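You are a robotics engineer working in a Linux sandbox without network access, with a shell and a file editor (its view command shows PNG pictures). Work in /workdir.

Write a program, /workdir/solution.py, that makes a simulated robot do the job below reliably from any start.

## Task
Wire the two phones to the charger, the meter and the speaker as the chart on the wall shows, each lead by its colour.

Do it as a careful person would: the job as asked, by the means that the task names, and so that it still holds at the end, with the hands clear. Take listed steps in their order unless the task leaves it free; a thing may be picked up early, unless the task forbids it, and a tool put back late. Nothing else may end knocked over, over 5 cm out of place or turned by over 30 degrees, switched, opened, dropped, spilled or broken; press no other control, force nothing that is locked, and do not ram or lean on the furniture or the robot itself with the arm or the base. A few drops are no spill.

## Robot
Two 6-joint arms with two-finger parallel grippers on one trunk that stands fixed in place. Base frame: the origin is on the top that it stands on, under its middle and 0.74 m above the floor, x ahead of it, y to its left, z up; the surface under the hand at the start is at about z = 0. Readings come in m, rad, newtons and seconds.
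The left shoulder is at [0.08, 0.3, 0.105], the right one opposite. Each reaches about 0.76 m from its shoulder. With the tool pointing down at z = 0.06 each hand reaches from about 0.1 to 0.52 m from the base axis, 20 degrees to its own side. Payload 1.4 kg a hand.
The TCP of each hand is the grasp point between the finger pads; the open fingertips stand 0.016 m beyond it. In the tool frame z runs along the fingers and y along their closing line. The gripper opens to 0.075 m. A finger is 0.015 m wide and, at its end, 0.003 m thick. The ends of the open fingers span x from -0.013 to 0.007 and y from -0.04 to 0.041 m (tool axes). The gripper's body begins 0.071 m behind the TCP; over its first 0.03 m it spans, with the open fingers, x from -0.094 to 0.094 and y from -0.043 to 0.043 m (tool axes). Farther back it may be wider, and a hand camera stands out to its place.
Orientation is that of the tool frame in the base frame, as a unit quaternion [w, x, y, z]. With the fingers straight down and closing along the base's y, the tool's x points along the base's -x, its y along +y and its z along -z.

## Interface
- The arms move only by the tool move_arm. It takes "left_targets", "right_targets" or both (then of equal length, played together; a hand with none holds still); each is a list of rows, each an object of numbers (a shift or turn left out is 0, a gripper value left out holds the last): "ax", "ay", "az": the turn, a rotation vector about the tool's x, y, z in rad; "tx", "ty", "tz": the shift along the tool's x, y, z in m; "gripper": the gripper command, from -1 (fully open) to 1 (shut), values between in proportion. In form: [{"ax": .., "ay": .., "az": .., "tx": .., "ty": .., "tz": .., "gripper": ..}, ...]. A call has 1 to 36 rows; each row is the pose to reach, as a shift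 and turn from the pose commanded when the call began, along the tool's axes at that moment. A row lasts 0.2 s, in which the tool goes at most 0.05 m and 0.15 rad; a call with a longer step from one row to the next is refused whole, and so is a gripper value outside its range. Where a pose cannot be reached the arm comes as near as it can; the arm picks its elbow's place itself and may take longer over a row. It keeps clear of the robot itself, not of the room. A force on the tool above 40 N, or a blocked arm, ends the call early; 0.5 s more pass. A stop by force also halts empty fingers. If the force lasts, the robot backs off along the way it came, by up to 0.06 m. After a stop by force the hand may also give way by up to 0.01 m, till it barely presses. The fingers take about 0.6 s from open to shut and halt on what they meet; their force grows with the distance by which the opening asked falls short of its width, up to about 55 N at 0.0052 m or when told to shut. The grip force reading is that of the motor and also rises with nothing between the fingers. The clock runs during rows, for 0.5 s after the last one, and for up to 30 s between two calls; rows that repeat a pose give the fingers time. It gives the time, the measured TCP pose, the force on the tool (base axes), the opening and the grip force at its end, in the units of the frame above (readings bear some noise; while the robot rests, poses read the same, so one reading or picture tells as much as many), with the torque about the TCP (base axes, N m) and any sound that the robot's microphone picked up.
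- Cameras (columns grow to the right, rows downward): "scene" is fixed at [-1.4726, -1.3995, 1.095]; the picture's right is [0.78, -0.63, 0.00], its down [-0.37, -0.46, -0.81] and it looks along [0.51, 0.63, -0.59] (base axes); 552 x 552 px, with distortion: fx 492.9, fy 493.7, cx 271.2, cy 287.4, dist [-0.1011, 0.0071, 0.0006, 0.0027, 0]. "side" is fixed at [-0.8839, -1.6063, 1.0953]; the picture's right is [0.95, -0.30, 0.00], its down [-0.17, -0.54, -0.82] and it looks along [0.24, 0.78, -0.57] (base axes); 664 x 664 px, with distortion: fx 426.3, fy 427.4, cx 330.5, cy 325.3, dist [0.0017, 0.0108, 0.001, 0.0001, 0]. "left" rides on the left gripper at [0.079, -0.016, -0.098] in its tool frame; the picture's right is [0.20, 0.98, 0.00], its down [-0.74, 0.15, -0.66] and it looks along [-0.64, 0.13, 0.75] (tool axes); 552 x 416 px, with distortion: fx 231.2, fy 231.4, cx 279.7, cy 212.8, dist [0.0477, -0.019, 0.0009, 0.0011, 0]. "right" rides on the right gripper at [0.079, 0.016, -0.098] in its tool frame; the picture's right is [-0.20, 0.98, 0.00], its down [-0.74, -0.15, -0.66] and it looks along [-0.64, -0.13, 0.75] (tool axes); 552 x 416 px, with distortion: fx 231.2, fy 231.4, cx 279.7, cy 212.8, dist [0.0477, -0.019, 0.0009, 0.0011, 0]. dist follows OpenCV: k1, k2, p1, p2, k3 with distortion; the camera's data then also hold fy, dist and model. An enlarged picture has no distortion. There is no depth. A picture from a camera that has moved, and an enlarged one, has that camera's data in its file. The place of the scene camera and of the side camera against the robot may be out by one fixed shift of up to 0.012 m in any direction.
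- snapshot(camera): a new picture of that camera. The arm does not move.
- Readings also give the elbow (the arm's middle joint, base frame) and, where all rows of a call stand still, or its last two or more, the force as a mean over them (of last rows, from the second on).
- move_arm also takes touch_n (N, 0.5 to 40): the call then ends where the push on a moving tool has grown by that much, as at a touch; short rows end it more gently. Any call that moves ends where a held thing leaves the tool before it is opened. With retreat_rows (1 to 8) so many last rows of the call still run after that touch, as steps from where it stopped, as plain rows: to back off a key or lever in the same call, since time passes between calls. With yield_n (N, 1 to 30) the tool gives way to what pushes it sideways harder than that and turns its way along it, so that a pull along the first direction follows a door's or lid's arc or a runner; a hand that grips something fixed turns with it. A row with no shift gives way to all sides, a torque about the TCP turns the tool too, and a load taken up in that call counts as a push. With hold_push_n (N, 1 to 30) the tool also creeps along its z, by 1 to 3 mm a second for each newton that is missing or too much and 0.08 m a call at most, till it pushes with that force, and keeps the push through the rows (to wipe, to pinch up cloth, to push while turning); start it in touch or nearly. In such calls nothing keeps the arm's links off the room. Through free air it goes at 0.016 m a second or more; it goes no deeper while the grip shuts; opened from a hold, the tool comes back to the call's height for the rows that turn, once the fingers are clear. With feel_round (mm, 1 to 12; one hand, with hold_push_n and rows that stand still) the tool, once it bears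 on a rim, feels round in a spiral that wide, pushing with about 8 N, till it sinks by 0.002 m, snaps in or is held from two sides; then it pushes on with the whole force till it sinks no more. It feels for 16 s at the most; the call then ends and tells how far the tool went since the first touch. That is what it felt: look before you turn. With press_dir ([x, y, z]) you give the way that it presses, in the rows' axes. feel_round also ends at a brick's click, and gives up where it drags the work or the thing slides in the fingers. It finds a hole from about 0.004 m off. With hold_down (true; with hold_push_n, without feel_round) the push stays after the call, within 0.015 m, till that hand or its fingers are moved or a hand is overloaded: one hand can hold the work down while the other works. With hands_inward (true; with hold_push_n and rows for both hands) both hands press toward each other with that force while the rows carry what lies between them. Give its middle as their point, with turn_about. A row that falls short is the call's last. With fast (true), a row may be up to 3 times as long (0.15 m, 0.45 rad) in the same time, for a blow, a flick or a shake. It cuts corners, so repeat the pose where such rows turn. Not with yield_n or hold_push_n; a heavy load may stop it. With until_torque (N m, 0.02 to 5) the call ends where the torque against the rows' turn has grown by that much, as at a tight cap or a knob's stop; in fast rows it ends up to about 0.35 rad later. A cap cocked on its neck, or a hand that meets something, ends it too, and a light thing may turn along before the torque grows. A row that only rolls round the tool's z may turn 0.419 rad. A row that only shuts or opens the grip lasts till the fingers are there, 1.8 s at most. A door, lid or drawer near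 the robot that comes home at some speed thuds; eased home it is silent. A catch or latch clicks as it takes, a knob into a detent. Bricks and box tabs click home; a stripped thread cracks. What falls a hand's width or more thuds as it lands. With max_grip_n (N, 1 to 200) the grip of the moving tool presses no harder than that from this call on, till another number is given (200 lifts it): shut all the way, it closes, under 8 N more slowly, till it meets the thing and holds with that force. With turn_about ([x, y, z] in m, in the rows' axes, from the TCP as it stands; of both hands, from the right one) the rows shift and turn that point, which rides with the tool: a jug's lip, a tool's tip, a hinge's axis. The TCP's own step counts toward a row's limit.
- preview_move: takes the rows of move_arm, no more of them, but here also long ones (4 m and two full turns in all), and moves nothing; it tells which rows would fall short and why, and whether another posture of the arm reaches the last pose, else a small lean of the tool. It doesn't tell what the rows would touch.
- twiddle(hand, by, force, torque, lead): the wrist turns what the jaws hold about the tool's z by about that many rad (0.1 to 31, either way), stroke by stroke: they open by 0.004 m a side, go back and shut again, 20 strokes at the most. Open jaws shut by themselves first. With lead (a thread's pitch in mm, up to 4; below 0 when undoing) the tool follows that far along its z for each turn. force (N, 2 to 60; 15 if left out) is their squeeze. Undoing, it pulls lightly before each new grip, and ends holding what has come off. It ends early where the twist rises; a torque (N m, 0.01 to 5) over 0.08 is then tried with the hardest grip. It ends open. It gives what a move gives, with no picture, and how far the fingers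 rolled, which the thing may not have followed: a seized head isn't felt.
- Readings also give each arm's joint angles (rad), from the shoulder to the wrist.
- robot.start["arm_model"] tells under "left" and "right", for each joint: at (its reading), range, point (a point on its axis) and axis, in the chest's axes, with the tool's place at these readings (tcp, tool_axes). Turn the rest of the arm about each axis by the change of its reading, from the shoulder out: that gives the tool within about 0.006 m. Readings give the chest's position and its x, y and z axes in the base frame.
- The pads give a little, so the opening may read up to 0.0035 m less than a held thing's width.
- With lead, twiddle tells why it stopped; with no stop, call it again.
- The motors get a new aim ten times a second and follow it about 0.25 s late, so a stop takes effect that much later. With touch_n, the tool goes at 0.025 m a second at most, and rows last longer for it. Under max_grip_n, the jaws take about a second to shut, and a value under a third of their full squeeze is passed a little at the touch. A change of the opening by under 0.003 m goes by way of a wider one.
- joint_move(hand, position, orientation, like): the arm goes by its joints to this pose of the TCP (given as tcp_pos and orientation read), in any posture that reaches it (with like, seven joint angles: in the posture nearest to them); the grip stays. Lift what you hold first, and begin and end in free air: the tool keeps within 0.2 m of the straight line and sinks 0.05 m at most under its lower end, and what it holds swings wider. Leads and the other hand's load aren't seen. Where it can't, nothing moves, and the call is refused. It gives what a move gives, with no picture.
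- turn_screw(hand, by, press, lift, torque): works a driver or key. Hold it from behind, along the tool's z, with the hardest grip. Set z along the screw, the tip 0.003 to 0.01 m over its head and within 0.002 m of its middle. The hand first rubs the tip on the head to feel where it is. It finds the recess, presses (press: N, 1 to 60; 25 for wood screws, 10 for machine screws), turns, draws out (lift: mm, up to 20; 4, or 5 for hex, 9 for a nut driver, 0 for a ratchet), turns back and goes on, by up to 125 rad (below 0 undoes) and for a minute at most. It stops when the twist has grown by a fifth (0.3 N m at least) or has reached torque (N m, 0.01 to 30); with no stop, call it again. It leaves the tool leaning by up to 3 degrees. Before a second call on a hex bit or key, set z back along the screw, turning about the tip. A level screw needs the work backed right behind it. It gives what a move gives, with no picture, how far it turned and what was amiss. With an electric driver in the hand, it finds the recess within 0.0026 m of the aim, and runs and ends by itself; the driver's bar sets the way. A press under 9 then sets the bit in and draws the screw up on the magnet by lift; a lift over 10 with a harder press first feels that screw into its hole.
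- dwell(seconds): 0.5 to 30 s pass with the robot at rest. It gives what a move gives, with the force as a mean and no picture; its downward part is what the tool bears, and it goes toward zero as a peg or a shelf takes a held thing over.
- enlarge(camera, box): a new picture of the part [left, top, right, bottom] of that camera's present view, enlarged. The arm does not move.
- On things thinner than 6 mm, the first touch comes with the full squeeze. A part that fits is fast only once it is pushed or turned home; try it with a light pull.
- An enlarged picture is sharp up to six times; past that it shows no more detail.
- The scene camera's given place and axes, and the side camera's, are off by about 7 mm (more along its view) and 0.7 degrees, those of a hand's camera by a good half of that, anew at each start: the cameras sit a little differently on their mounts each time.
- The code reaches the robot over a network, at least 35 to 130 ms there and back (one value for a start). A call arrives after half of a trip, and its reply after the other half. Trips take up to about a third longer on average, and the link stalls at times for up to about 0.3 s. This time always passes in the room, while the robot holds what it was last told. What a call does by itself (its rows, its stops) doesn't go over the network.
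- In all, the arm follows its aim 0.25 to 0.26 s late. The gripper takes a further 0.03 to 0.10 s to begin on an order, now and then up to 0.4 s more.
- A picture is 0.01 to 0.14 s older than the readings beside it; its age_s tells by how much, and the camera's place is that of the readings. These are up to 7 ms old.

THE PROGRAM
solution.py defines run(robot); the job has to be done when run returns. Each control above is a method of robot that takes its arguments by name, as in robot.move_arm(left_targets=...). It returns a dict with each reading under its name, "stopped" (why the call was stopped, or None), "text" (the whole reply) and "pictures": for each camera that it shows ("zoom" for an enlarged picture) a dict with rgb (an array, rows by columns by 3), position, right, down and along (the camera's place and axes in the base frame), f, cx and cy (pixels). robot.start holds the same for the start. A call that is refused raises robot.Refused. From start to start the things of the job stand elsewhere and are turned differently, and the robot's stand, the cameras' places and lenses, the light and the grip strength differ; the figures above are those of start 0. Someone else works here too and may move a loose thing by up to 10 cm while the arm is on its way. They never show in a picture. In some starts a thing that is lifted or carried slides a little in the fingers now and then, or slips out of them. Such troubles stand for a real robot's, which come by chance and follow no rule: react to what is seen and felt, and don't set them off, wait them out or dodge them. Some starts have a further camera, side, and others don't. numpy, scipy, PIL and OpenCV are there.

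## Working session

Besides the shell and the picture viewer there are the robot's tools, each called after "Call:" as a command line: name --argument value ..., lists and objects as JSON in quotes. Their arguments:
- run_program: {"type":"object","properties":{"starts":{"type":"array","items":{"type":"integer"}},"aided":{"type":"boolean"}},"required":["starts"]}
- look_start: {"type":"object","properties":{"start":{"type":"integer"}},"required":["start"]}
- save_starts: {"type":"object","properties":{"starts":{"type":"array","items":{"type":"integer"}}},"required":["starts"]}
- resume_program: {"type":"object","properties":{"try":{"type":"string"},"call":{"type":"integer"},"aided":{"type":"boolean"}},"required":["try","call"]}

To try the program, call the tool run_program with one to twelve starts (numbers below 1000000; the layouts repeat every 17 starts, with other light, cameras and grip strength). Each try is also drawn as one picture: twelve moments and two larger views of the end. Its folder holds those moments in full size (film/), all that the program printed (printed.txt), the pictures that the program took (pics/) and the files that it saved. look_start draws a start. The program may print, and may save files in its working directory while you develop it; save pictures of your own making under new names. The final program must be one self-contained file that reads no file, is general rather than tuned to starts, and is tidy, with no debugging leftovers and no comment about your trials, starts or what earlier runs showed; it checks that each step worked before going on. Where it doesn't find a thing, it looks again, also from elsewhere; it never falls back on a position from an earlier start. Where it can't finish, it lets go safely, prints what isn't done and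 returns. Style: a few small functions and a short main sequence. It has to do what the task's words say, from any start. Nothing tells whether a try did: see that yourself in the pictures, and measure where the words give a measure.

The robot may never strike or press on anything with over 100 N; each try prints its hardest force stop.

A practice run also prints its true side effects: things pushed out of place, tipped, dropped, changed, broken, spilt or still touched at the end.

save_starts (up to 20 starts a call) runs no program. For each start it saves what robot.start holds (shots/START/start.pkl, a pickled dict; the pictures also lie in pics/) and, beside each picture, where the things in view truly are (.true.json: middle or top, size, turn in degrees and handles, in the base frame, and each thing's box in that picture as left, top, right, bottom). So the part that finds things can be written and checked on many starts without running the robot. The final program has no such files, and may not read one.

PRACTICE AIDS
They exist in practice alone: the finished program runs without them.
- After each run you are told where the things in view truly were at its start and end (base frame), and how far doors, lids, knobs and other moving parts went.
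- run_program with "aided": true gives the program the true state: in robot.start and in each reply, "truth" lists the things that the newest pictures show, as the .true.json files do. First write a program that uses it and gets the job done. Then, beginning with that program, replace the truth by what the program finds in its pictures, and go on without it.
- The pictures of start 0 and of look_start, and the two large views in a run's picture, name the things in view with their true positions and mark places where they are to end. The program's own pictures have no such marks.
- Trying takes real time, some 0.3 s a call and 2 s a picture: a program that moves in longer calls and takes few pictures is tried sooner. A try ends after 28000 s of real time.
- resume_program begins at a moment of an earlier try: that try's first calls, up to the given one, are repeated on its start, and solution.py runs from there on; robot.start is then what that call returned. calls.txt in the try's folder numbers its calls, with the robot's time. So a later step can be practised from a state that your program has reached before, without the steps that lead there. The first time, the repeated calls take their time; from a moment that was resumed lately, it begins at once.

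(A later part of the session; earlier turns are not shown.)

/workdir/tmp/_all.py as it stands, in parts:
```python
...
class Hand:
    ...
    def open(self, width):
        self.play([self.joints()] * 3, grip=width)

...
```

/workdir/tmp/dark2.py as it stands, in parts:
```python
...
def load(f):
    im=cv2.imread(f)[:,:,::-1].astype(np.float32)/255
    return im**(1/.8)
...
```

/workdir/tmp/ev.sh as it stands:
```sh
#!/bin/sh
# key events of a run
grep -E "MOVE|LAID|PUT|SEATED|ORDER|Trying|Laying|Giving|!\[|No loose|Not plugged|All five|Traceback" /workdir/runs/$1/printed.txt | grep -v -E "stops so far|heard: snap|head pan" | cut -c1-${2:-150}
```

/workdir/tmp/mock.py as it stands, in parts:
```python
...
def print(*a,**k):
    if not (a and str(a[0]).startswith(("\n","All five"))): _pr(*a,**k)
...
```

```bash
cd /workdir; cat tmp/pp.py; cat tmp/mm.py; grep -v enlarge runs/040_start343/calls.txt | wc -l; ls runs/040_start343/pics/*.png | wc -l; python3 - <<'E'
import json,glob
fs=sorted(glob.glob('/workdir/runs/040_start343/pics/*.json'),key=lambda f:int(f.split('/')[-1].split('_')[0]))
for f in fs:
    j=json.load(open(f)); 
    n=int(f.split('/')[-1].split('_')[0])
    if 60<n<330: print(n, round(j.get('f',j.get('fx',0))), [round(v,3) for v in j['position']], end=' | ')
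E
```

```text
import sys,pickle,cv2,numpy as np
run=sys.argv[1]; cols=int(sys.argv[2]); cell=int(sys.argv[3])
start,log=pickle.load(open('/workdir/runs/'+run+'/log.pkl','rb'))
ims=[]
for n in map(int,sys.argv[4:]):
    while not log[n-1][2].get('pictures'): n+=1
    im=cv2.imdecode(list(log[n-1][2]['pictures'].values())[0]['rgb'],1)[::-1,::-1,::-1]
    im=cv2.resize(im,(cell,int(cell*.755)),interpolation=cv2.INTER_AREA); cv2.putText(im,str(n),(4,16),0,.5,(0,255,255)); ims.append(im)
h=ims[0].shape[0]; r=np.zeros((h*-(-len(ims)//cols),cell*cols,3),np.uint8)
for k,i in enumerate(ims): r[k//cols*h:k//cols*h+h,k%cols*cell:k%cols*cell+cell]=i
cv2.imwrite('/workdir/tmp/m.jpg',r)
import sys,cv2,numpy as np,json,os
# usage: mm.py out cols cell files...   (hand pictures are turned upright)
out=sys.argv[1]; cols=int(sys.argv[2]); cell=int(sys.argv[3]); fs=[f for f in sys.argv[4:] if os.path.exists(f)]
ims=[]
for f in fs:
    im=cv2.imread(f)
    j=f[:-4]+'.json'
    if os.path.exists(j):
        c=json.load(open(j))
        if 'down' in c and c['down'][2]>0: im=np.rot90(im,2)
    s=cell/max(im.shape[:2])
    im=cv2.resize(im,None,fx=s,fy=s,interpolation=cv2.INTER_AREA if s<1 else cv2.INTER_CUBIC)
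    im=np.ascontiguousarray(im)
    p=f.split('/')
    cv2.putText(im,(p[1][:3]+' ' if p[0]=='runs' else '')+p[-1][:-4],(4,14),0,0.45,(0,255,255),1)
    ims.append(im)
rows=[]
for i in range(0,len(ims),cols):
    g=ims[i:i+cols]; h=max(x.shape[0] for x in g)
    r=np.zeros((h,cell*cols,3),np.uint8)
    for k,x in enumerate(g): r[:x.shape[0],k*cell:k*cell+x.shape[1]]=x
    rows.append(r)
cv2.imwrite(out,np.vstack(rows))
361
228
73 251 [0.192, 0.237, 0.23] | 76 251 [0.19, 0.006, 0.237] | 80 251 [0.189, -0.199, 0.228] | 83 251 [0.241, 0.184, 0.232] | 84 1381 [0.241, 0.184, 0.232] | 85 1323 [0.241, 0.184, 0.232] | 88 1059 [0.281, 0.155, 0.155] | 106 251 [0.193, 0.234, 0.229] | 108 251 [0.187, 0.014, 0.241] | 112 251 [0.189, -0.195, 0.232] | 115 251 [0.203, 0.172, 0.233] | 116 1392 [0.203, 0.172, 0.233] | 117 1346 [0.203, 0.172, 0.233] | 120 1043 [0.244, 0.194, 0.155] | 127 1381 [0.263, 0.167, 0.066] | 129 462 [0.286, 0.169, 0.087] | 131 415 [0.306, 0.168, 0.091] | 133 412 [0.306, 0.171, 0.089] | 135 412 [0.306, 0.168, 0.09] | 138 405 [0.31, 0.168, 0.088] | 140 399 [0.312, 0.169, 0.089] | 142 391 [0.316, 0.169, 0.09] | 144 382 [0.319, 0.169, 0.09] | 146 376 [0.321, 0.169, 0.09] | 148 366 [0.326, 0.169, 0.09] | 155 251 [0.206, 0.155, 0.233] | 156 1342 [0.206, 0.155, 0.233] | 158 1026 [0.238, 0.143, 0.154] | 165 1381 [0.26, 0.11, 0.066] | 167 459 [0.287, 0.107, 0.079] | 170 417 [0.304, 0.108, 0.081] | 172 417 [0.304, 0.109, 0.082] | 174 415 [0.304, 0.107, 0.08] | 176 417 [0.304, 0.111, 0.08] | 178 415 [0.305, 0.106, 0.081] | 180 404 [0.309, 0.107, 0.081] | 183 399 [0.311, 0.108, 0.081] | 185 389 [0.315, 0.108, 0.081] | 187 383 [0.318, 0.109, 0.081] | 189 379 [0.319, 0.109, 0.082] | 191 368 [0.324, 0.108, 0.081] | 198 251 [0.191, 0.235, 0.23] | 200 251 [0.188, 0.008, 0.239] | 203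 251 [0.187, -0.195, 0.228] | 206 251 [0.18, 0.009, 0.231] | 207 1395 [0.18, 0.009, 0.231] | 208 1397 [0.18, 0.009, 0.231] | 211 1034 [0.29, 0.024, 0.155] | 228 251 [0.194, 0.237, 0.231] | 231 251 [0.187, 0.005, 0.237] | 234 251 [0.189, -0.199, 0.233] | 237 251 [0.203, 0.161, 0.23] | 238 1392 [0.203, 0.161, 0.23] | 239 1290 [0.203, 0.161, 0.23] | 242 1050 [0.228, 0.17, 0.155] | 248 1381 [0.258, 0.009, 0.066] | 250 451 [0.288, 0.009, 0.093] | 252 408 [0.307, 0.01, 0.093] | 254 407 [0.308, 0.009, 0.094] | 257 399 [0.311, 0.009, 0.093] | 259 392 [0.313, 0.01, 0.094] | 261 388 [0.316, 0.011, 0.094] | 263 383 [0.318, 0.011, 0.094] | 265 373 [0.321, 0.011, 0.093] | 267 368 [0.324, 0.011, 0.093] | 273 251 [0.191, 0.16, 0.236] | 274 1389 [0.191, 0.16, 0.236] | 277 1050 [0.302, 0.133, 0.158] | 283 1381 [0.264, 0.21, 0.063] | 285 457 [0.29, 0.212, 0.092] | 287 407 [0.31, 0.213, 0.092] | 289 410 [0.309, 0.21, 0.089] | 291 407 [0.31, 0.212, 0.091] | 294 408 [0.31, 0.211, 0.09] | 296 408 [0.31, 0.21, 0.091] | 298 396 [0.315, 0.21, 0.091] | 300 391 [0.317, 0.21, 0.092] | 302 388 [0.318, 0.21, 0.092] | 304 385 [0.32, 0.21, 0.092] | 306 379 [0.322, 0.211, 0.092] | 308 372 [0.325, 0.21, 0.092] | 315 251 [0.19, 0.238, 0.234] | 317 251 [0.187, 0.008, 0.237] | 320 251 [0.187, -0.196, 0.233] | 322 251 [0.164, -0.196, 0.234] | 323 1392 [0.164, -0.196, 0.234] | 324 1316 [0.164, -0.196, 0.234] | 326 1017 [0.201, -0.197, 0.151] | 
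```

```bash
cd /workdir; P=runs/040_start343/pics; python3 tmp/mm.py tmp/m.jpg 4 345 $P/083_zoom.png $P/115_zoom.png $P/155_zoom.png $P/198_zoom.png $P/228_zoom.png $P/237_zoom.png $P/273_zoom.png $P/277_zoom.png $P/285_zoom.png $P/296_zoom.png $P/308_zoom.png $P/315_zoom.png
```

```text
(no output)
```

View /workdir/tmp/m.jpg

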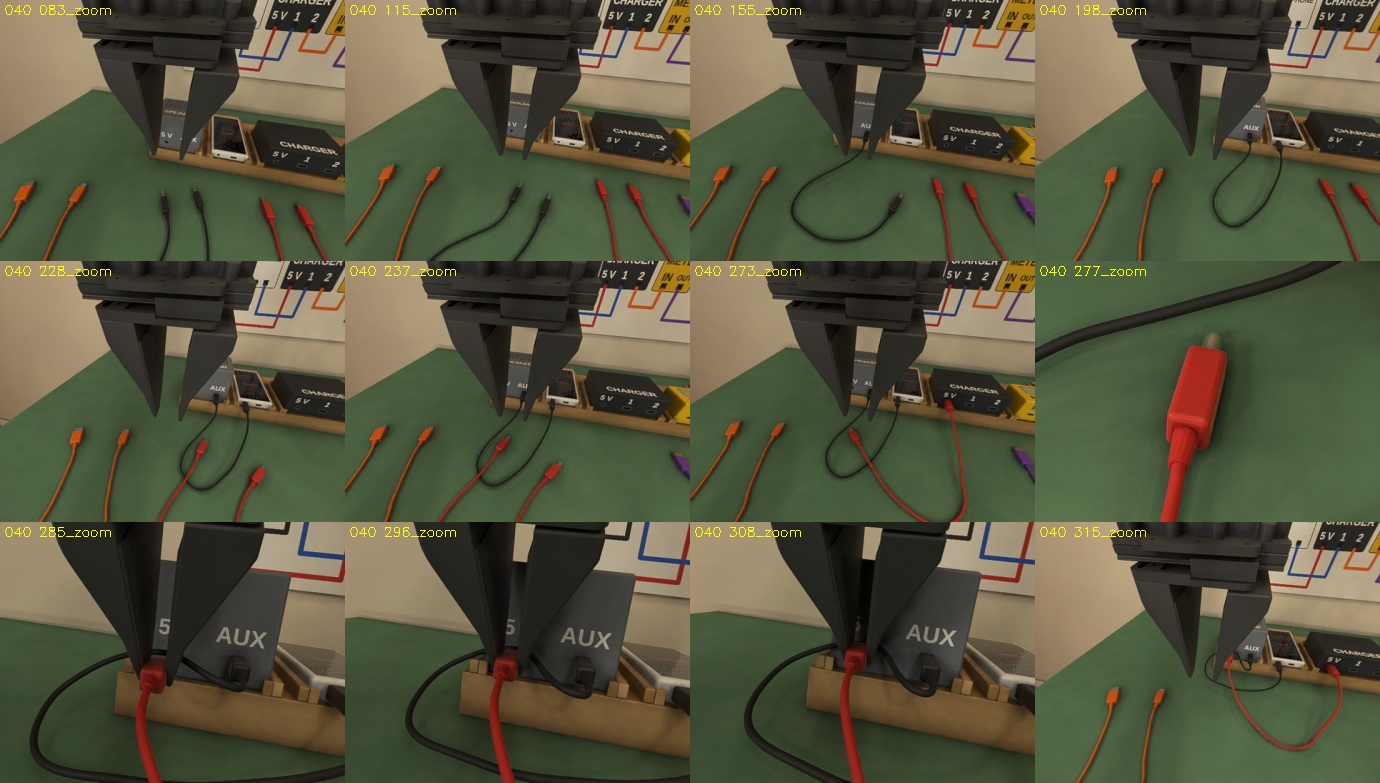

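```bash
cd /workdir; cat dev/d_hand.py; P=runs/040_start343/pics; ls runs/037_start241 runs/039_start566664; sh tmp/ev.sh 039_start566664 | grep -n -i "red\|speaker"
```

```text
# ---------------------------------------------------------------- a hand and its camera

FULL_WIDTH = 75 * MM
FINGERTIP = np.array([7, 1.1, 16]) * MM  # the corner nearest the camera, from the finger's inner face
# cuts through a finger: z, least and most x, least and most y from its inner face
FINGER = [grid((xa, xb), (ya, yb), [z]) * MM for z, xa, xb, ya, yb in (
    (16, -6, 7, 0, 2.3), (-11.5, -31, 7.6, .5, 7), (-38, -52, 8, 2, 17.5), (-70, -60, 10, 3, 32))]
PALM = grid((-20, 30), (-45, 45), (-66, -90)) * MM
GRIPPER_BODY = np.vstack([grid(np.linspace(-100, x, 12), np.linspace(-43, 43, 7), [z]) * MM
                          for x, z in ((10, -51), (100, -90))])
JOINT_SLACK = .025  # a turn that takes up a joint's friction and play
ELBOW_STRAIGHT = .3  # an arm is hard to steer near this angle
WHOLE_VIEW = [20, 30, 540, 416]
TRAVEL_HEIGHT = .095
ROW_KEYS, LONGEST_ROW = ('tx', 'ty', 'tz', 'ax', 'ay', 'az'), (.046, .138, .16)


def camera_pose(shot):
    return frame(shot['position'], Rotation.from_matrix(np.c_[shot['right'], shot['down'], shot['along']]).as_matrix())


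def aloft(pose):
    return shift(z=max(TRAVEL_HEIGHT - pose[2, 3], 0)) @ pose


class Hand:
    """One arm. Its readings are off, so a Kalman filter learns their errors from pictures of the shelf.

    The errors are six joint offsets, six joint sags, the tool's mounting and the shelf's place.
    """

    def __init__(self, robot, side):
        self.robot, self.side, self.reply = robot, side, robot.start
        self.outward = 1 if side == 'left' else -1
        model, joints = robot.start['arm_model'][side], [0, 1, 3, 4, 5, 6]
        chest = np.array(robot.start['chest position'])
        self.zero, self.limits = np.array(model['at'])[joints], np.array(model['range'])[joints]
        self.limits[2, 0] = ELBOW_STRAIGHT + .2
        self.points, self.axes = np.array(model['point'])[joints] + chest, unit(np.array(model['axis'])[joints])
        self.tip = frame(model['tcp'] + chest, Rotation.from_matrix(np.transpose(model['tool_axes'])).as_matrix())
        self.lens = robot.start['pictures'][side]
        self.eye = inv(self.reading()) @ camera_pose(self.lens)
        self.gains = balance(self.lens['rgb'], None)
        self.errors = np.r_[np.zeros(18), .44, .1, 0]
        self.doubt = np.diag(np.r_[.05, [.03] * 5, [.1] * 6, [.004] * 3, [.01] * 3, .04, .09, .002] ** 2)
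        self.learnt_at, self.shut, self.heard = np.eye(4), False, set()

    def read(self, name):
        return np.array(self.reply[f'{self.side}_{name}'])

    def listen(self, reply):
        """Note if a plug has snapped in or popped out; hands the reply on."""
        self.heard |= {sound for sound in ('snap', 'pop') if sound in (reply.get('heard') or '')}
        return reply

    def reading(self):
        return frame(self.read('tcp_pos'), Rotation.from_quat(np.roll(self.read('orientation'), -1)).as_matrix())

    def forward(self, joints):
        """The tool's pose at these joint angles, and its Jacobian."""
        pose, axes, points = np.eye(4), [], []
        for axis, point, angle in zip(self.axes, self.points, joints - self.zero):
            axes.append(pose[:3, :3] @ axis)
            points.append(carry(pose, point))
            turn = rot(axis * angle)
            pose = pose @ frame(point - turn @ point, turn)
        pose = pose @ self.tip
        return pose, np.hstack([np.cross(axes, pose[:3, 3] - points), axes]).T

    def true_pose(self, joints, errors=None):
        errors = self.errors if errors is None else errors
        pose, rates = self.forward(joints)
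        load = rates[2] + np.cross(rates[3:].T, -.1 * pose[:3, 2])[:, 2]
        return frame(-errors[18:]) @ self.forward(joints + errors[:6] + errors[6:12] * load)[0] @ nudge(errors[12:18])

    def solve(self, target, model, joints):
        """The joint angles at which the model gives the target pose, or None."""
        for _ in range(40):
            pose = model(joints)
            miss = (gap(pose, target).reshape(2, 3) @ pose[:3, :3].T).ravel()
            if norm(miss) < 5e-5:
                return joints
            rates = self.forward(joints)[1]
            step = np.linalg.solve(rates.T @ rates + 1e-5 * np.eye(6), rates.T @ miss)
            joints = joints + step * min(1, .4 / np.abs(step).max())
            joints[2] = max(joints[2], ELBOW_STRAIGHT)
        return None

    def reach(self, target, joints):
        """The joint angles near these that truly bring the tool to the target."""
        joints = self.solve(target, self.true_pose, joints)
        if joints is None:
            raise Trouble('a place is out of reach')
        return joints

    def joints(self):
        rough = self.read('joint angles')[[0, 1, 3, 4, 5, 6]]
        exact = self.solve(self.reading(), lambda joints: self.forward(joints)[0], rough)
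        return rough if exact is None else exact

    def pose(self):
        return self.true_pose(self.joints())

    def leeway(self, *targets):
        """How far the joints stay from their limits at these poses, in radians.

        Negative if a pose is out of reach, or brings the gripper close to the shoulder or the trunk.
        """
        least = 1.
        for target in targets:
            gripper = carry(target, [[0, 0, 0], [0, 0, -.13], self.eye[:3, 3]]) + self.errors[18:]
            shoulder = np.clip(gripper, [*self.points[0, :2], 0], [*self.points[0, :2], .18])
            cramped = gripper[0, 0] < .17 or norm(gripper[:, :2], axis=1).min() < .095
            cramped |= norm(gripper - shoulder, axis=1).min() < .13
            joints = None if cramped else self.solve(target, self.true_pose, self.zero)
            if joints is None:
                return -1.
            least = min(least, *(joints - self.limits[:, 0]), *(self.limits[:, 1] - joints))
        return least

    def unsureness(self):
        """The pose's rates of change with the errors, and its covariance, in the tool's axes."""
        joints = self.joints()
        pose = self.true_pose(joints)
        rates = np.transpose([gap(pose, self.true_pose(joints, self.errors + step)) / MM for step in np.eye(21) * MM])
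        return rates, rates @ self.doubt @ rates.T + spread(1.2, .25)

    def learn(self, measured, covariance):
        """Update the errors from a measured pose of the tool, unless it is much like the last one."""
        if norm(gap(self.learnt_at, measured) * [1, 1, 1, .1, .1, .1]) < 15 * MM:
            return
        before = self.errors
        for _ in range(2):
            rates, expected = self.unsureness()
            gain = self.doubt @ rates.T @ inv(expected + 4 * covariance)
            self.errors = before + gain @ (gap(self.pose(), measured) + rates @ (self.errors - before))
        self.doubt, self.learnt_at = self.doubt - gain @ rates @ self.doubt, measured

    def play(self, path, grip=None, **options):
        """Move as the joints do along a path that begins where they are, while the fingers go to an opening."""
        poses = [self.forward(path[0])[0]]
        for a, b in zip(path, path[1:]):
            way = norm(gap(poses[-1], self.forward(b)[0]).reshape(2, 3), axis=1)
            count = 1 + int(max(np.r_[way, np.abs(b - a).max()] / LONGEST_ROW))
            poses += [self.forward(joints)[0] for joints in np.linspace(a, b, count + 1)[1:]]
        for i in range(0, len(poses) - 1, 36):
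            rows = [dict(zip(ROW_KEYS, gap(poses[i], pose).tolist())) for pose in poses[i + 1:i + 37]]
            if grip is not None:
                rows[0]['gripper'], self.shut = float(1 - 2 * grip / FULL_WIDTH), not grip
            self.reply = self.listen(self.robot.move_arm(**{f'{self.side}_targets': rows}, **options))
            if self.reply['stopped']:
                raise Trouble(self.reply['stopped'])

    def open(self, width):
        self.play([self.joints()] * 3, grip=width)

    def close(self, force):
        self.play([self.joints()] * 3, grip=0, max_grip_n=force)

    def holds(self):
        return self.shut and self.read('width') > 4 * MM

    def go(self, *targets, stride=35 * MM, grip=None):
        """Move through these poses on straight lines, turning about the vertical the way that the wrist can."""
        path, here = [self.joints()], self.pose()
        for target in targets:
            yaws = np.array([heading(here), heading(target)])
            a, b = (level((0, 0, 0), -yaw) @ frame(axes=pose[:3, :3]) for yaw, pose in zip(yaws, (here, target)))
            way, lean = target[:3, 3] - here[:3, 3], gap(a, b)
            count = int(max(norm(way) / stride, (norm(lean) + np.ptp(yaws)) / (3.7 * stride))) + 1
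            for t in np.arange(1, count + 1) / count:
                waypoint = level(here[:3, 3] + t * way, yaws @ [1 - t, t]) @ a @ nudge(t * lean)
                joints = self.solve(waypoint, self.true_pose, path[-1])
                path += [] if joints is None else [joints]
            here = target
        path.append(self.reach(here, path[-1]))
        self.play([path[0], *np.clip(path[1:], *(self.limits + [.02, -.02]).T)], grip)

    def travel(self, *targets, **options):
        """Go up, over to the first pose, down to it and on through the others."""
        high = [aloft(pose) for pose in (self.pose(), targets[0]) if pose[2, 3] < TRAVEL_HEIGHT - .01]
        self.go(*high, *targets, **options)

    def park(self):
        self.travel(tool(np.array([.27, .42 * self.outward, .17]) - self.errors[18:], 0, 25 * DEG))

    def glide(self, step, run_up):
        """Move by a small step, but arrive along run_up, so that every joint's friction acts as last time."""
        joints, pose = self.joints(), self.pose() @ nudge(step)
        end, start = self.reach(pose, joints), self.reach(frame(-run_up) @ pose, joints)
        way = np.copysign(np.maximum(np.abs(end - start), JOINT_SLACK), end - start)
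        self.play([joints, *(end - t * way for t in (1, 1, .7, .45, .25, .1, 0, 0))])

    def look(self, point=None, size=None):
        """A picture of the whole view, or one enlarged to show so many metres round a point."""
        pose, box = self.pose(), WHOLE_VIEW
        if point is not None:
            x, y, z = carry(inv(pose @ self.eye), point)
            half = np.clip(self.lens['f'] * size / z / 2, 46, 260) * np.array([1, .755])
            centre = np.array([self.lens['cx'], self.lens['cy']]) + self.lens['f'] * np.array([x, y]) / z
            centre = np.clip(centre, half, [552, 416] - half)
            box = np.rint(np.r_[centre - half, centre + half]).astype(int).tolist()
        shot = self.listen(self.robot.enlarge(camera=self.side, box=box))['pictures']['zoom']
        self.gains = balance(shot['rgb'], self.gains)
        return self.hide_fingers(Picture(shot, pose @ self.eye, self.gains))

    def hide_fingers(self, picture, sides=(-1, 1)):
        pose = picture.pose @ inv(self.eye)
        picture.free[:] = 1
        picture.cover(carry(pose, PALM), MM)
        for side in sides:
            for cuts in zip(FINGER, FINGER[1:]):
                picture.cover(carry(pose, (np.vstack(cuts) + [0, self.read('width') / 2, 0]) * [1, side, 1]), .7 * MM)
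        return picture

    def calibrate_eye(self):
        """Place the camera by where it sees the open fingertips, dark against the wall."""
        picture = self.look(carry(self.pose(), FINGERTIP * [1, 0, 1]), .12)
        bright, view, lhs, rhs = picture.hsv[..., 2], inv(self.eye), [], []
        dark = (bright < (np.percentile(bright, 3) + np.median(bright)) / 2).astype(np.uint8)
        for side in (-1, 1):
            point = carry(view, (FINGERTIP + [0, self.read('width') / 2, 0]) * [1, side, 1])
            (x, y), r = picture.project(point).astype(int), int(16 * MM * picture.f / point[2])
            left, top = max(x - r, 0), max(y - r, 0)
            labels = cv2.connectedComponents(dark[top:y + 2 * r, left:x + r])[1]
            if not labels[-1].any():
                raise Trouble('a fingertip is not to be seen')
            rows, columns = np.nonzero(labels == np.bincount(labels[-1][labels[-1] > 0]).argmax())
            end = rows <= rows.min() + .6 * MM * picture.f / point[2]
            seen = np.array([columns[end].mean() + left, rows.min() + top - .5])
            across = np.c_[np.eye(2), (picture.centre - seen) / picture.f]
            lhs.append(across @ view[:3, :3])
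            rhs.append(across @ point)
        correction = frame(np.linalg.lstsq(np.vstack(lhs), np.concatenate(rhs), rcond=None)[0])
        if norm(correction[:3, 3]) > 20 * MM:
            raise Trouble('the fingertips are not where they should be')
        self.eye = correction @ self.eye

runs/037_start241:
calls.txt
d031_chart.jpg
d033_over.jpg
d035_over.jpg
d038_over.jpg
d041_over.jpg
d042_examine.jpg
d043_examine.jpg
d045_examine.jpg
d049_shut.jpg
d060_over.jpg
d062_over.jpg
d065_over.jpg
d068_over.jpg
d069_examine.jpg
d070_examine.jpg
d072_examine.jpg
d076_shut.jpg
d087_over.jpg
d089_over.jpg
d092_over.jpg
d095_over.jpg
d096_examine.jpg
d097_examine.jpg
d099_examine.jpg
d103_shut.jpg
d106_held.jpg
d134_over.jpg
d135_examine.jpg
d137_examine.jpg
d141_shut.jpg
d144_held.jpg
d164_over.jpg
d166_over.jpg
d169_over.jpg
d171_over.jpg
d172_examine.jpg
d173_examine.jpg
d175_over.jpg
d176_examine.jpg
d179_examine.jpg
d183_shut.jpg
d194_over.jpg
d196_over.jpg
d199_over.jpg
d202_over.jpg
d203_examine.jpg
d204_examine.jpg
d206_examine.jpg
d210_shut.jpg
d213_held.jpg
d235_over.jpg
d236_examine.jpg
d238_examine.jpg
d242_shut.jpg
d245_held.jpg
d274_held.jpg
d300_over.jpg
d302_over.jpg
d305_over.jpg
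d307_over.jpg
d308_examine.jpg
d309_examine.jpg
d311_examine.jpg
d315_shut.jpg
d326_over.jpg
d328_over.jpg
d331_over.jpg
d333_over.jpg
d334_examine.jpg
d335_examine.jpg
d337_examine.jpg
d341_shut.jpg
d344_held.jpg
d364_over.jpg
d365_examine.jpg
d367_examine.jpg
d371_shut.jpg
d374_held.jpg
d394_over.jpg
d396_over.jpg
d399_over.jpg
d401_over.jpg
d402_examine.jpg
d403_examine.jpg
d405_examine.jpg
d410_shut.jpg
d421_over.jpg
d423_over.jpg
d426_over.jpg
d429_over.jpg
d430_examine.jpg
d431_examine.jpg
d433_examine.jpg
d437_shut.jpg
d440_held.jpg
d460_over.jpg
d461_examine.jpg
d463_examine.jpg
d467_shut.jpg
d470_held.jpg
d496_over.jpg
d498_over.jpg
d501_over.jpg
d503_over.jpg
d504_examine.jpg
d505_examine.jpg
d507_examine.jpg
d511_shut.jpg
d522_over.jpg
d524_over.jpg
d527_over.jpg
d529_over.jpg
d530_examine.jpg
d531_examine.jpg
d533_examine.jpg
d537_shut.jpg
d540_held.jpg
d562_over.jpg
d563_examine.jpg
d565_examine.jpg
d569_shut.jpg
d572_held.jpg
d592_over.jpg
d593_inspect.jpg
d594_inspect.jpg
d595_inspect.jpg
d597_over.jpg
d598_inspect.jpg
d599_inspect.jpg
d600_inspect.jpg
d603_over.jpg
d604_inspect.jpg
d605_inspect.jpg
d606_inspect.jpg
d607_inspect.jpg
film
film.png
log.pkl
pics
printed.txt
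solution.py

runs/039_start566664:
calls.txt
d031_chart.jpg
d033_over.jpg
d035_over.jpg
d038_over.jpg
d041_over.jpg
d042_examine.jpg
d043_examine.jpg
d045_examine.jpg
d049_shut.jpg
d060_over.jpg
d062_over.jpg
d065_over.jpg
d068_over.jpg
d069_examine.jpg
d070_examine.jpg
d072_examine.jpg
d076_shut.jpg
d087_over.jpg
d089_over.jpg
d092_over.jpg
d095_over.jpg
d096_examine.jpg
d097_examine.jpg
d099_examine.jpg
d103_shut.jpg
d106_held.jpg
d134_over.jpg
d135_examine.jpg
d137_examine.jpg
d141_shut.jpg
d144_held.jpg
d166_over.jpg
d168_over.jpg
d171_over.jpg
d173_over.jpg
d174_examine.jpg
d175_examine.jpg
d178_examine.jpg
d183_shut.jpg
d194_over.jpg
d196_over.jpg
d199_over.jpg
d202_over.jpg
d203_examine.jpg
d204_examine.jpg
d206_examine.jpg
d210_shut.jpg
d213_held.jpg
d235_over.jpg
d236_examine.jpg
d238_examine.jpg
d243_shut.jpg
d246_held.jpg
d275_held.jpg
d297_over.jpg
d299_over.jpg
d302_over.jpg
d304_over.jpg
d305_examine.jpg
d306_examine.jpg
d308_examine.jpg
d312_shut.jpg
d323_over.jpg
d325_over.jpg
d328_over.jpg
d330_over.jpg
d331_examine.jpg
d332_examine.jpg
d334_examine.jpg
d338_shut.jpg
d341_held.jpg
d365_over.jpg
d366_examine.jpg
d368_examine.jpg
d372_shut.jpg
d375_held.jpg
d397_over.jpg
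d399_over.jpg
d402_over.jpg
d404_over.jpg
d405_examine.jpg
d406_examine.jpg
d408_examine.jpg
d412_shut.jpg
d423_over.jpg
d425_over.jpg
d428_over.jpg
d431_over.jpg
d432_examine.jpg
d433_examine.jpg
d435_examine.jpg
d439_shut.jpg
d442_held.jpg
d464_over.jpg
d465_examine.jpg
d467_examine.jpg
d471_shut.jpg
d474_held.jpg
d494_over.jpg
d496_over.jpg
d499_over.jpg
d501_over.jpg
d502_examine.jpg
d503_examine.jpg
d505_examine.jpg
d509_shut.jpg
d520_over.jpg
d522_over.jpg
d525_over.jpg
d527_over.jpg
d528_examine.jpg
d529_examine.jpg
d531_examine.jpg
d535_shut.jpg
d538_held.jpg
d558_over.jpg
d559_examine.jpg
d561_examine.jpg
d565_shut.jpg
d568_held.jpg
d588_over.jpg
d589_inspect.jpg
d590_inspect.jpg
d591_inspect.jpg
d593_over.jpg
d594_inspect.jpg
d595_inspect.jpg
d596_inspect.jpg
d599_over.jpg
d600_inspect.jpg
d601_inspect.jpg
d602_inspect.jpg
d603_inspect.jpg
film
film.png
log.pkl
pics
printed.txt
solution.py
1:[38] ORDER black {'black': ['orange'], 'blue': ['orange', 'red'], 'orange': ['purple'], 'purple': ['blue'], 'red': ['black', 'orange']}
5:[65] ORDER black {'black': [], 'blue': ['red'], 'orange': ['purple'], 'purple': ['blue'], 'red': ['black']}
6:[70] MOVE black speaker AUX (10, 10) [-87.4 178.2 5.4 | -0.0 -0.9 23.3] False left 22 0 cost 0.94 [  0. 155.] 108.9
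9:[92] ORDER black {'black': [], 'blue': ['red'], 'orange': ['purple'], 'purple': ['blue'], 'red': ['black']}
10:[97] MOVE black speaker AUX (10, 10) [-103.6 159.7 4.4 | 0.7 -1.7 -11.3] True left 40 0 cost 0.03 None 157.9
11:[130] SEATED speaker AUX
14:[171] ORDER red {'blue': ['red'], 'orange': ['purple'], 'purple': ['blue'], 'red': []}
15:[175] MOVE red speaker 5 V (11, 11) [-57.7 18.9 4.6 | -0.7 0.7 4.2] False left 22 0 cost 1.42 [  0. 195.] 242.0
18:[199] ORDER red {'blue': [], 'orange': ['purple'], 'purple': ['blue'], 'red': []}
19:[204] MOVE red charger 5 V (11, 11) [-122.8 83.1 4.2 | 0.3 0.7 -36.5] True left 40 0 cost -0.00 None 304.9
21:[236] MOVE red speaker 5 V (11, 11) [-85.5 179.1 4.8 | -1.9 6.8 37.5] True left 40 0 cost -0.01 None 341.3
22:  ![265] stopped in row 5 (left hand): the arm was blocked; the commanded pose is now the measured one
23:  ![267] stopped in row 5 (left hand): the arm was blocked; the commanded pose is now the measured one
24:[293] SEATED speaker 5 V
```

```bash
cd /workdir; P=runs/040_start343/pics; Q=runs/037_start241/pics; R=runs/039_start566664/pics; python3 tmp/mm.py tmp/m.jpg 4 345 $P/273_zoom.png $P/277_zoom.png $P/283_zoom.png $P/285_zoom.png $Q/235_zoom.png $Q/242_zoom.png $Q/245_zoom.png $Q/247_zoom.png $R/235_zoom.png $R/243_zoom.png $R/246_zoom.png $R/248_zoom.png $Q/274_zoom.png $Q/276_zoom.png $R/275_zoom.png $R/277_zoom.png
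```

```text
(no output)
```

View /workdir/tmp/m.jpg

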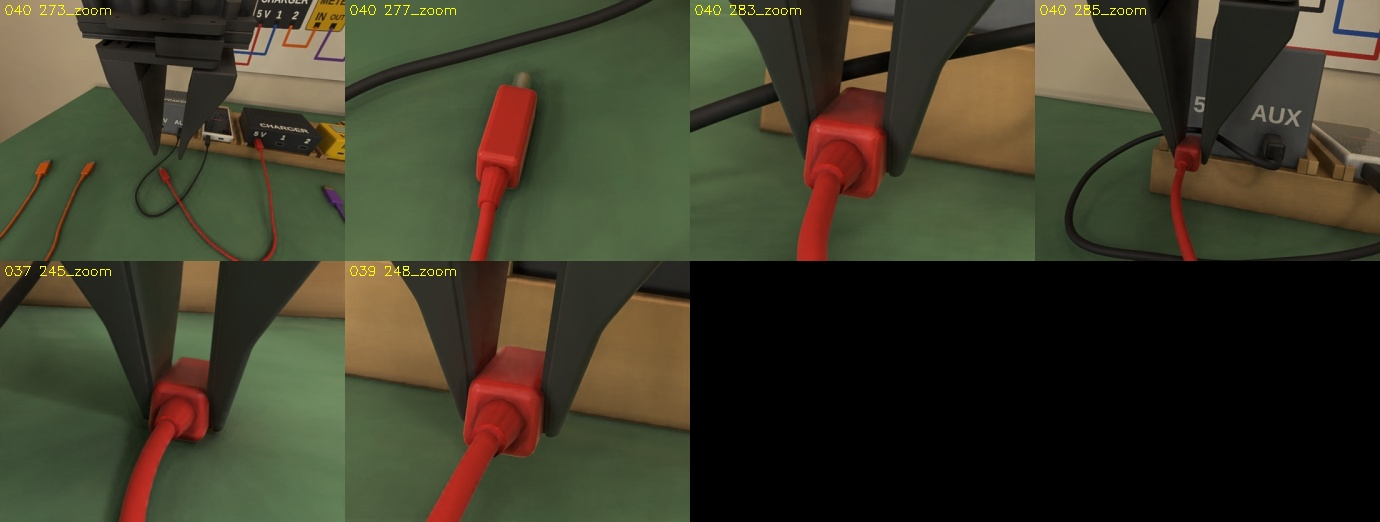

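```bash
cd /workdir; python3 tmp/pp.py 037_start241 4 345 235 245 247 262 274 276 296 300; cp tmp/m.jpg tmp/m1.jpg; python3 tmp/pp.py 039_start566664 4 345 235 246 248 263 275 277 291 297; python3 - <<'E'
import cv2,numpy as np
cv2.imwrite('/workdir/tmp/m.jpg',np.vstack([cv2.imread('/workdir/tmp/m1.jpg'),cv2.imread('/workdir/tmp/m.jpg')]))
E
```

```text
(no output)
```

View /workdir/tmp/m.jpg

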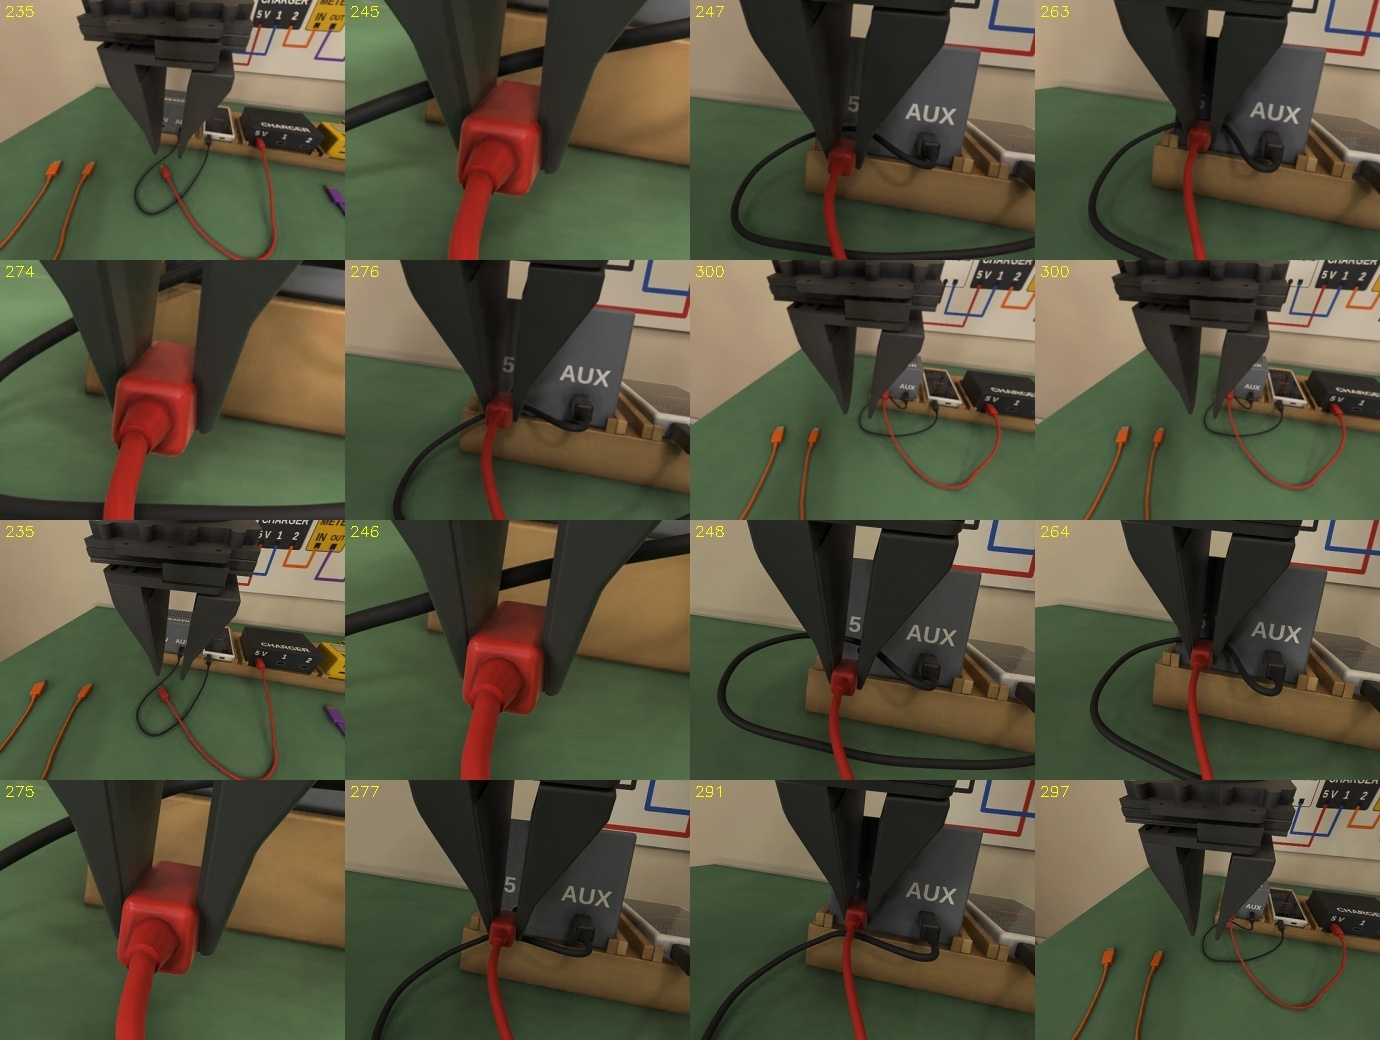

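```bash
cd /workdir; cat tmp/lib.py | head -60; cat dev/hook.py; cat dev/mk.sh dev/final.sh; grep -h "eye \[" runs/03[679]_*/printed.txt | grep left | sed 's/.*shelf//' | sort | uniq | head -40
```

```text
import sys,os; os.chdir('/workdir')
FILES=[f for f in ('a_geom.py','b_vision.py','c_things.py','d_hand.py','e_find.py','f_handle.py','g_job.py') if os.path.exists('dev/'+f)]
src='def run(r):pass\n'+''.join(open('dev/'+f).read() for f in FILES)+'\nREPLAY=()\n'+open('dev/hook.py').read()
open('tmp/_all.py','w').write(src)
exec(compile(src,'tmp/_all.py','exec'))
class Fake:
    def __init__(s,start): s.start=start
def montage(ims,cols,cell=460,out='tmp/a.png'):
    ims=[cv2.resize(i,(cell,int(cell*i.shape[0]/i.shape[1])),interpolation=cv2.INTER_AREA) for i in ims]
    h=max(i.shape[0] for i in ims); r=np.zeros((h*-(-len(ims)//cols),cell*cols,3),np.uint8)
    for k,i in enumerate(ims): r[k//cols*h:k//cols*h+i.shape[0],k%cols*cell:k%cols*cell+cell]=i
    cv2.imwrite(out,r)
def load_fits(run):
    start,log=pickle.load(open(run+'/log.pkl','rb')); fits=pickle.load(open(run+'/fits.pkl','rb'))
    def pic(f):
        shot=dict(log[f['n']-1][2]['pictures']['zoom']); shot['rgb']=cv2.imdecode(shot['rgb'],1)
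        p=Picture(shot,f['pose'].copy(),f['gains']); p.free=np.unpackbits(f['free'])[:p.free.size].reshape(p.free.shape).astype(np.float32); return p
    return fits,pic
def load_shown(run,*names):
    start,log=pickle.load(open('runs/'+run+'/log.pkl','rb')); out=[]
    for f in pickle.load(open('runs/'+run+'/shown.pkl','rb')):
        if f['name'] in names:
            shot=dict(log[f['n']-1][2]['pictures']['zoom']); shot['rgb']=cv2.imdecode(shot['rgb'],1)
            p=Picture(shot,f['pose'].copy(),f['gains']); p.free=np.unpackbits(f['free'])[:p.free.size].reshape(p.free.shape).astype(np.float32); p.n=f['n']; p.info=f; p.run=run; out.append(p)
    return out

# ---- development hook
import pickle, time, os, traceback
np.set_printoptions(suppress=True, precision=2, linewidth=200)
class Rec:
    def __init__(s, robot, replay=None, upto=0):
        s.robot = robot; s.log = []; s.replay = []; s.Refused = getattr(robot, 'Refused', Exception)
        if replay:
            s.start, log = load_log(replay); s.replay = log[:upto]
        else: s.start = robot.start
    def __getattr__(s, name):
        def call(**k):
            if len(s.log) > 950: raise RuntimeError('development cap')
            if s.replay:
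                n, k0, r = s.replay.pop(0); assert n == name, (n, name, len(s.log))
            else:
                if s.robot is None: raise SystemExit('log over')
                r = getattr(s.robot, name)(**k)
            s.log.append((name, k, r))
            for l in r['text'].split('\n'):
                if name != 'enlarge' and not l.startswith(('stops so far', 'left_', 'right_', 'chest', 'clock', 'left joints', 'right joints')): print('  ![%d]' % len(s.log), l[:300])
            return r
        return call
    def dump(s):
        log = []
        for n, k, r in s.log:
            r = dict(r); r.pop('text', None) if False else None
            if r.get('pictures'): r['pictures'] = {c: dict(p, rgb=cv2.imencode('.png', p['rgb'])[1]) for c, p in r['pictures'].items()}
            log.append((n, k, r))
        pickle.dump((s.start, log), open('log.pkl', 'wb'))
def load_log(path):
    start, log = pickle.load(open(path + '/log.pkl', 'rb'))
    for n, k, r in log:
        for p in (r.get('pictures') or {}).values(): p['rgb'] = cv2.imdecode(p['rgb'], 1)
    return start, log
def draw(picture, items, s=1.5):
    im = cv2.resize((np.clip(picture.rgb,0,1) ** .8 * 255 * (.7 + .3 * picture.free[..., None])).astype(np.uint8)[:, :, ::-1], None, fx=s, fy=s, interpolation=cv2.INTER_CUBIC)
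    for shape, pose in items:
        for u in picture.project(shape.outline(picture, pose)[1]):
            cv2.circle(im, tuple(int(v) for v in np.clip((u + .5) * s * 16 - 8, -1e6, 1e6)), 16, (255, 255, 0), -1, cv2.LINE_AA, 4)
    return np.ascontiguousarray(np.rot90(im, 2))
def show(name, picture, *items):
    cv2.imwrite('d%03d_%s.jpg' % (len(REC.log), name), draw(picture, items))
def fmt(pose_or_step):
    v = gap(np.eye(4), pose_or_step) if np.ndim(pose_or_step) == 2 else pose_or_step
    return '[%.1f %.1f %.1f | %.1f %.1f %.1f]' % (*(v[:3] / MM), *(v[3:] / DEG))
def say(*a): print('[%d]' % len(REC.log), *a)
_main = run
def run(robot):
    global REC
    REC = Rec(robot, *REPLAY)
    try: _main(REC)
    except Exception: traceback.print_exc(file=__import__('sys').stdout)
    finally:
        if robot is not None: REC.dump()
#!/bin/sh
# usage: mk.sh [extra.py ...]   builds the development solution.py (with hook)
cd /workdir; (cat dev/a_geom.py dev/b_vision.py dev/c_things.py dev/d_hand.py dev/e_find.py dev/f_handle.py dev/g_job.py; echo "REPLAY=()"; cat /dev/null "$@" dev/hook.py) > solution.py; python3 -c "import solution"
#!/bin/sh
# builds the final solution.py (no hook, no #D lines) into $1
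cd /workdir; cat dev/a_geom.py dev/b_vision.py dev/c_things.py dev/d_hand.py dev/e_find.py dev/f_handle.py dev/g_job.py | grep -v '#D$' > ${1:-solution.py}
 [409.32 149.4    4.58] 6
 [411.76 102.38   2.68] 6
 [413.54 102.9    2.51] 6
 [414.07 102.78   4.19] 6
 [414.23 102.51   3.37] 6
 [414.4  103.53   1.79] 6
 [414.52 101.99   3.4 ] 6
 [414.99 103.06   3.91] 6
 [422.   200.01   4.18] 6
 [422.41 199.43   3.66] 6
 [446.36  50.73   2.47] 6
 [448.98  52.54   2.39] 6
 [449.57  52.55   1.29] 6
 [450.75  49.27   2.97] 6
 [451.44  53.99   3.38] 6
 [451.96  50.13   4.73] 6
 [452.35  51.17   2.06] 6
 [453.05  51.89   4.98] 6
 [453.26  52.08   4.58] 6
 [455.99 151.6    3.93] 6
 [456.21 151.68   4.08] 6
 [456.28 151.92   4.6 ] 6
 [457.1  151.65   5.7 ] 6
 [457.5  149.8    4.32] 6
 [458.35 150.01   3.89] 6
 [458.79 101.73   2.67] 6
 [460.17  52.94   3.28] 6
 [460.69  52.9   -0.97] 6
 [462.29  54.81   3.71] 6
 [462.41   2.84   3.52] 6
 [464.2    0.05   6.37] 6
 [467.7  100.19   5.28] 6
 [470.58   1.71   3.  ] 6
 [470.79   1.39   4.63] 6
 [471.03   0.97   4.8 ] 6
 [471.8    1.64   6.09] 6
```

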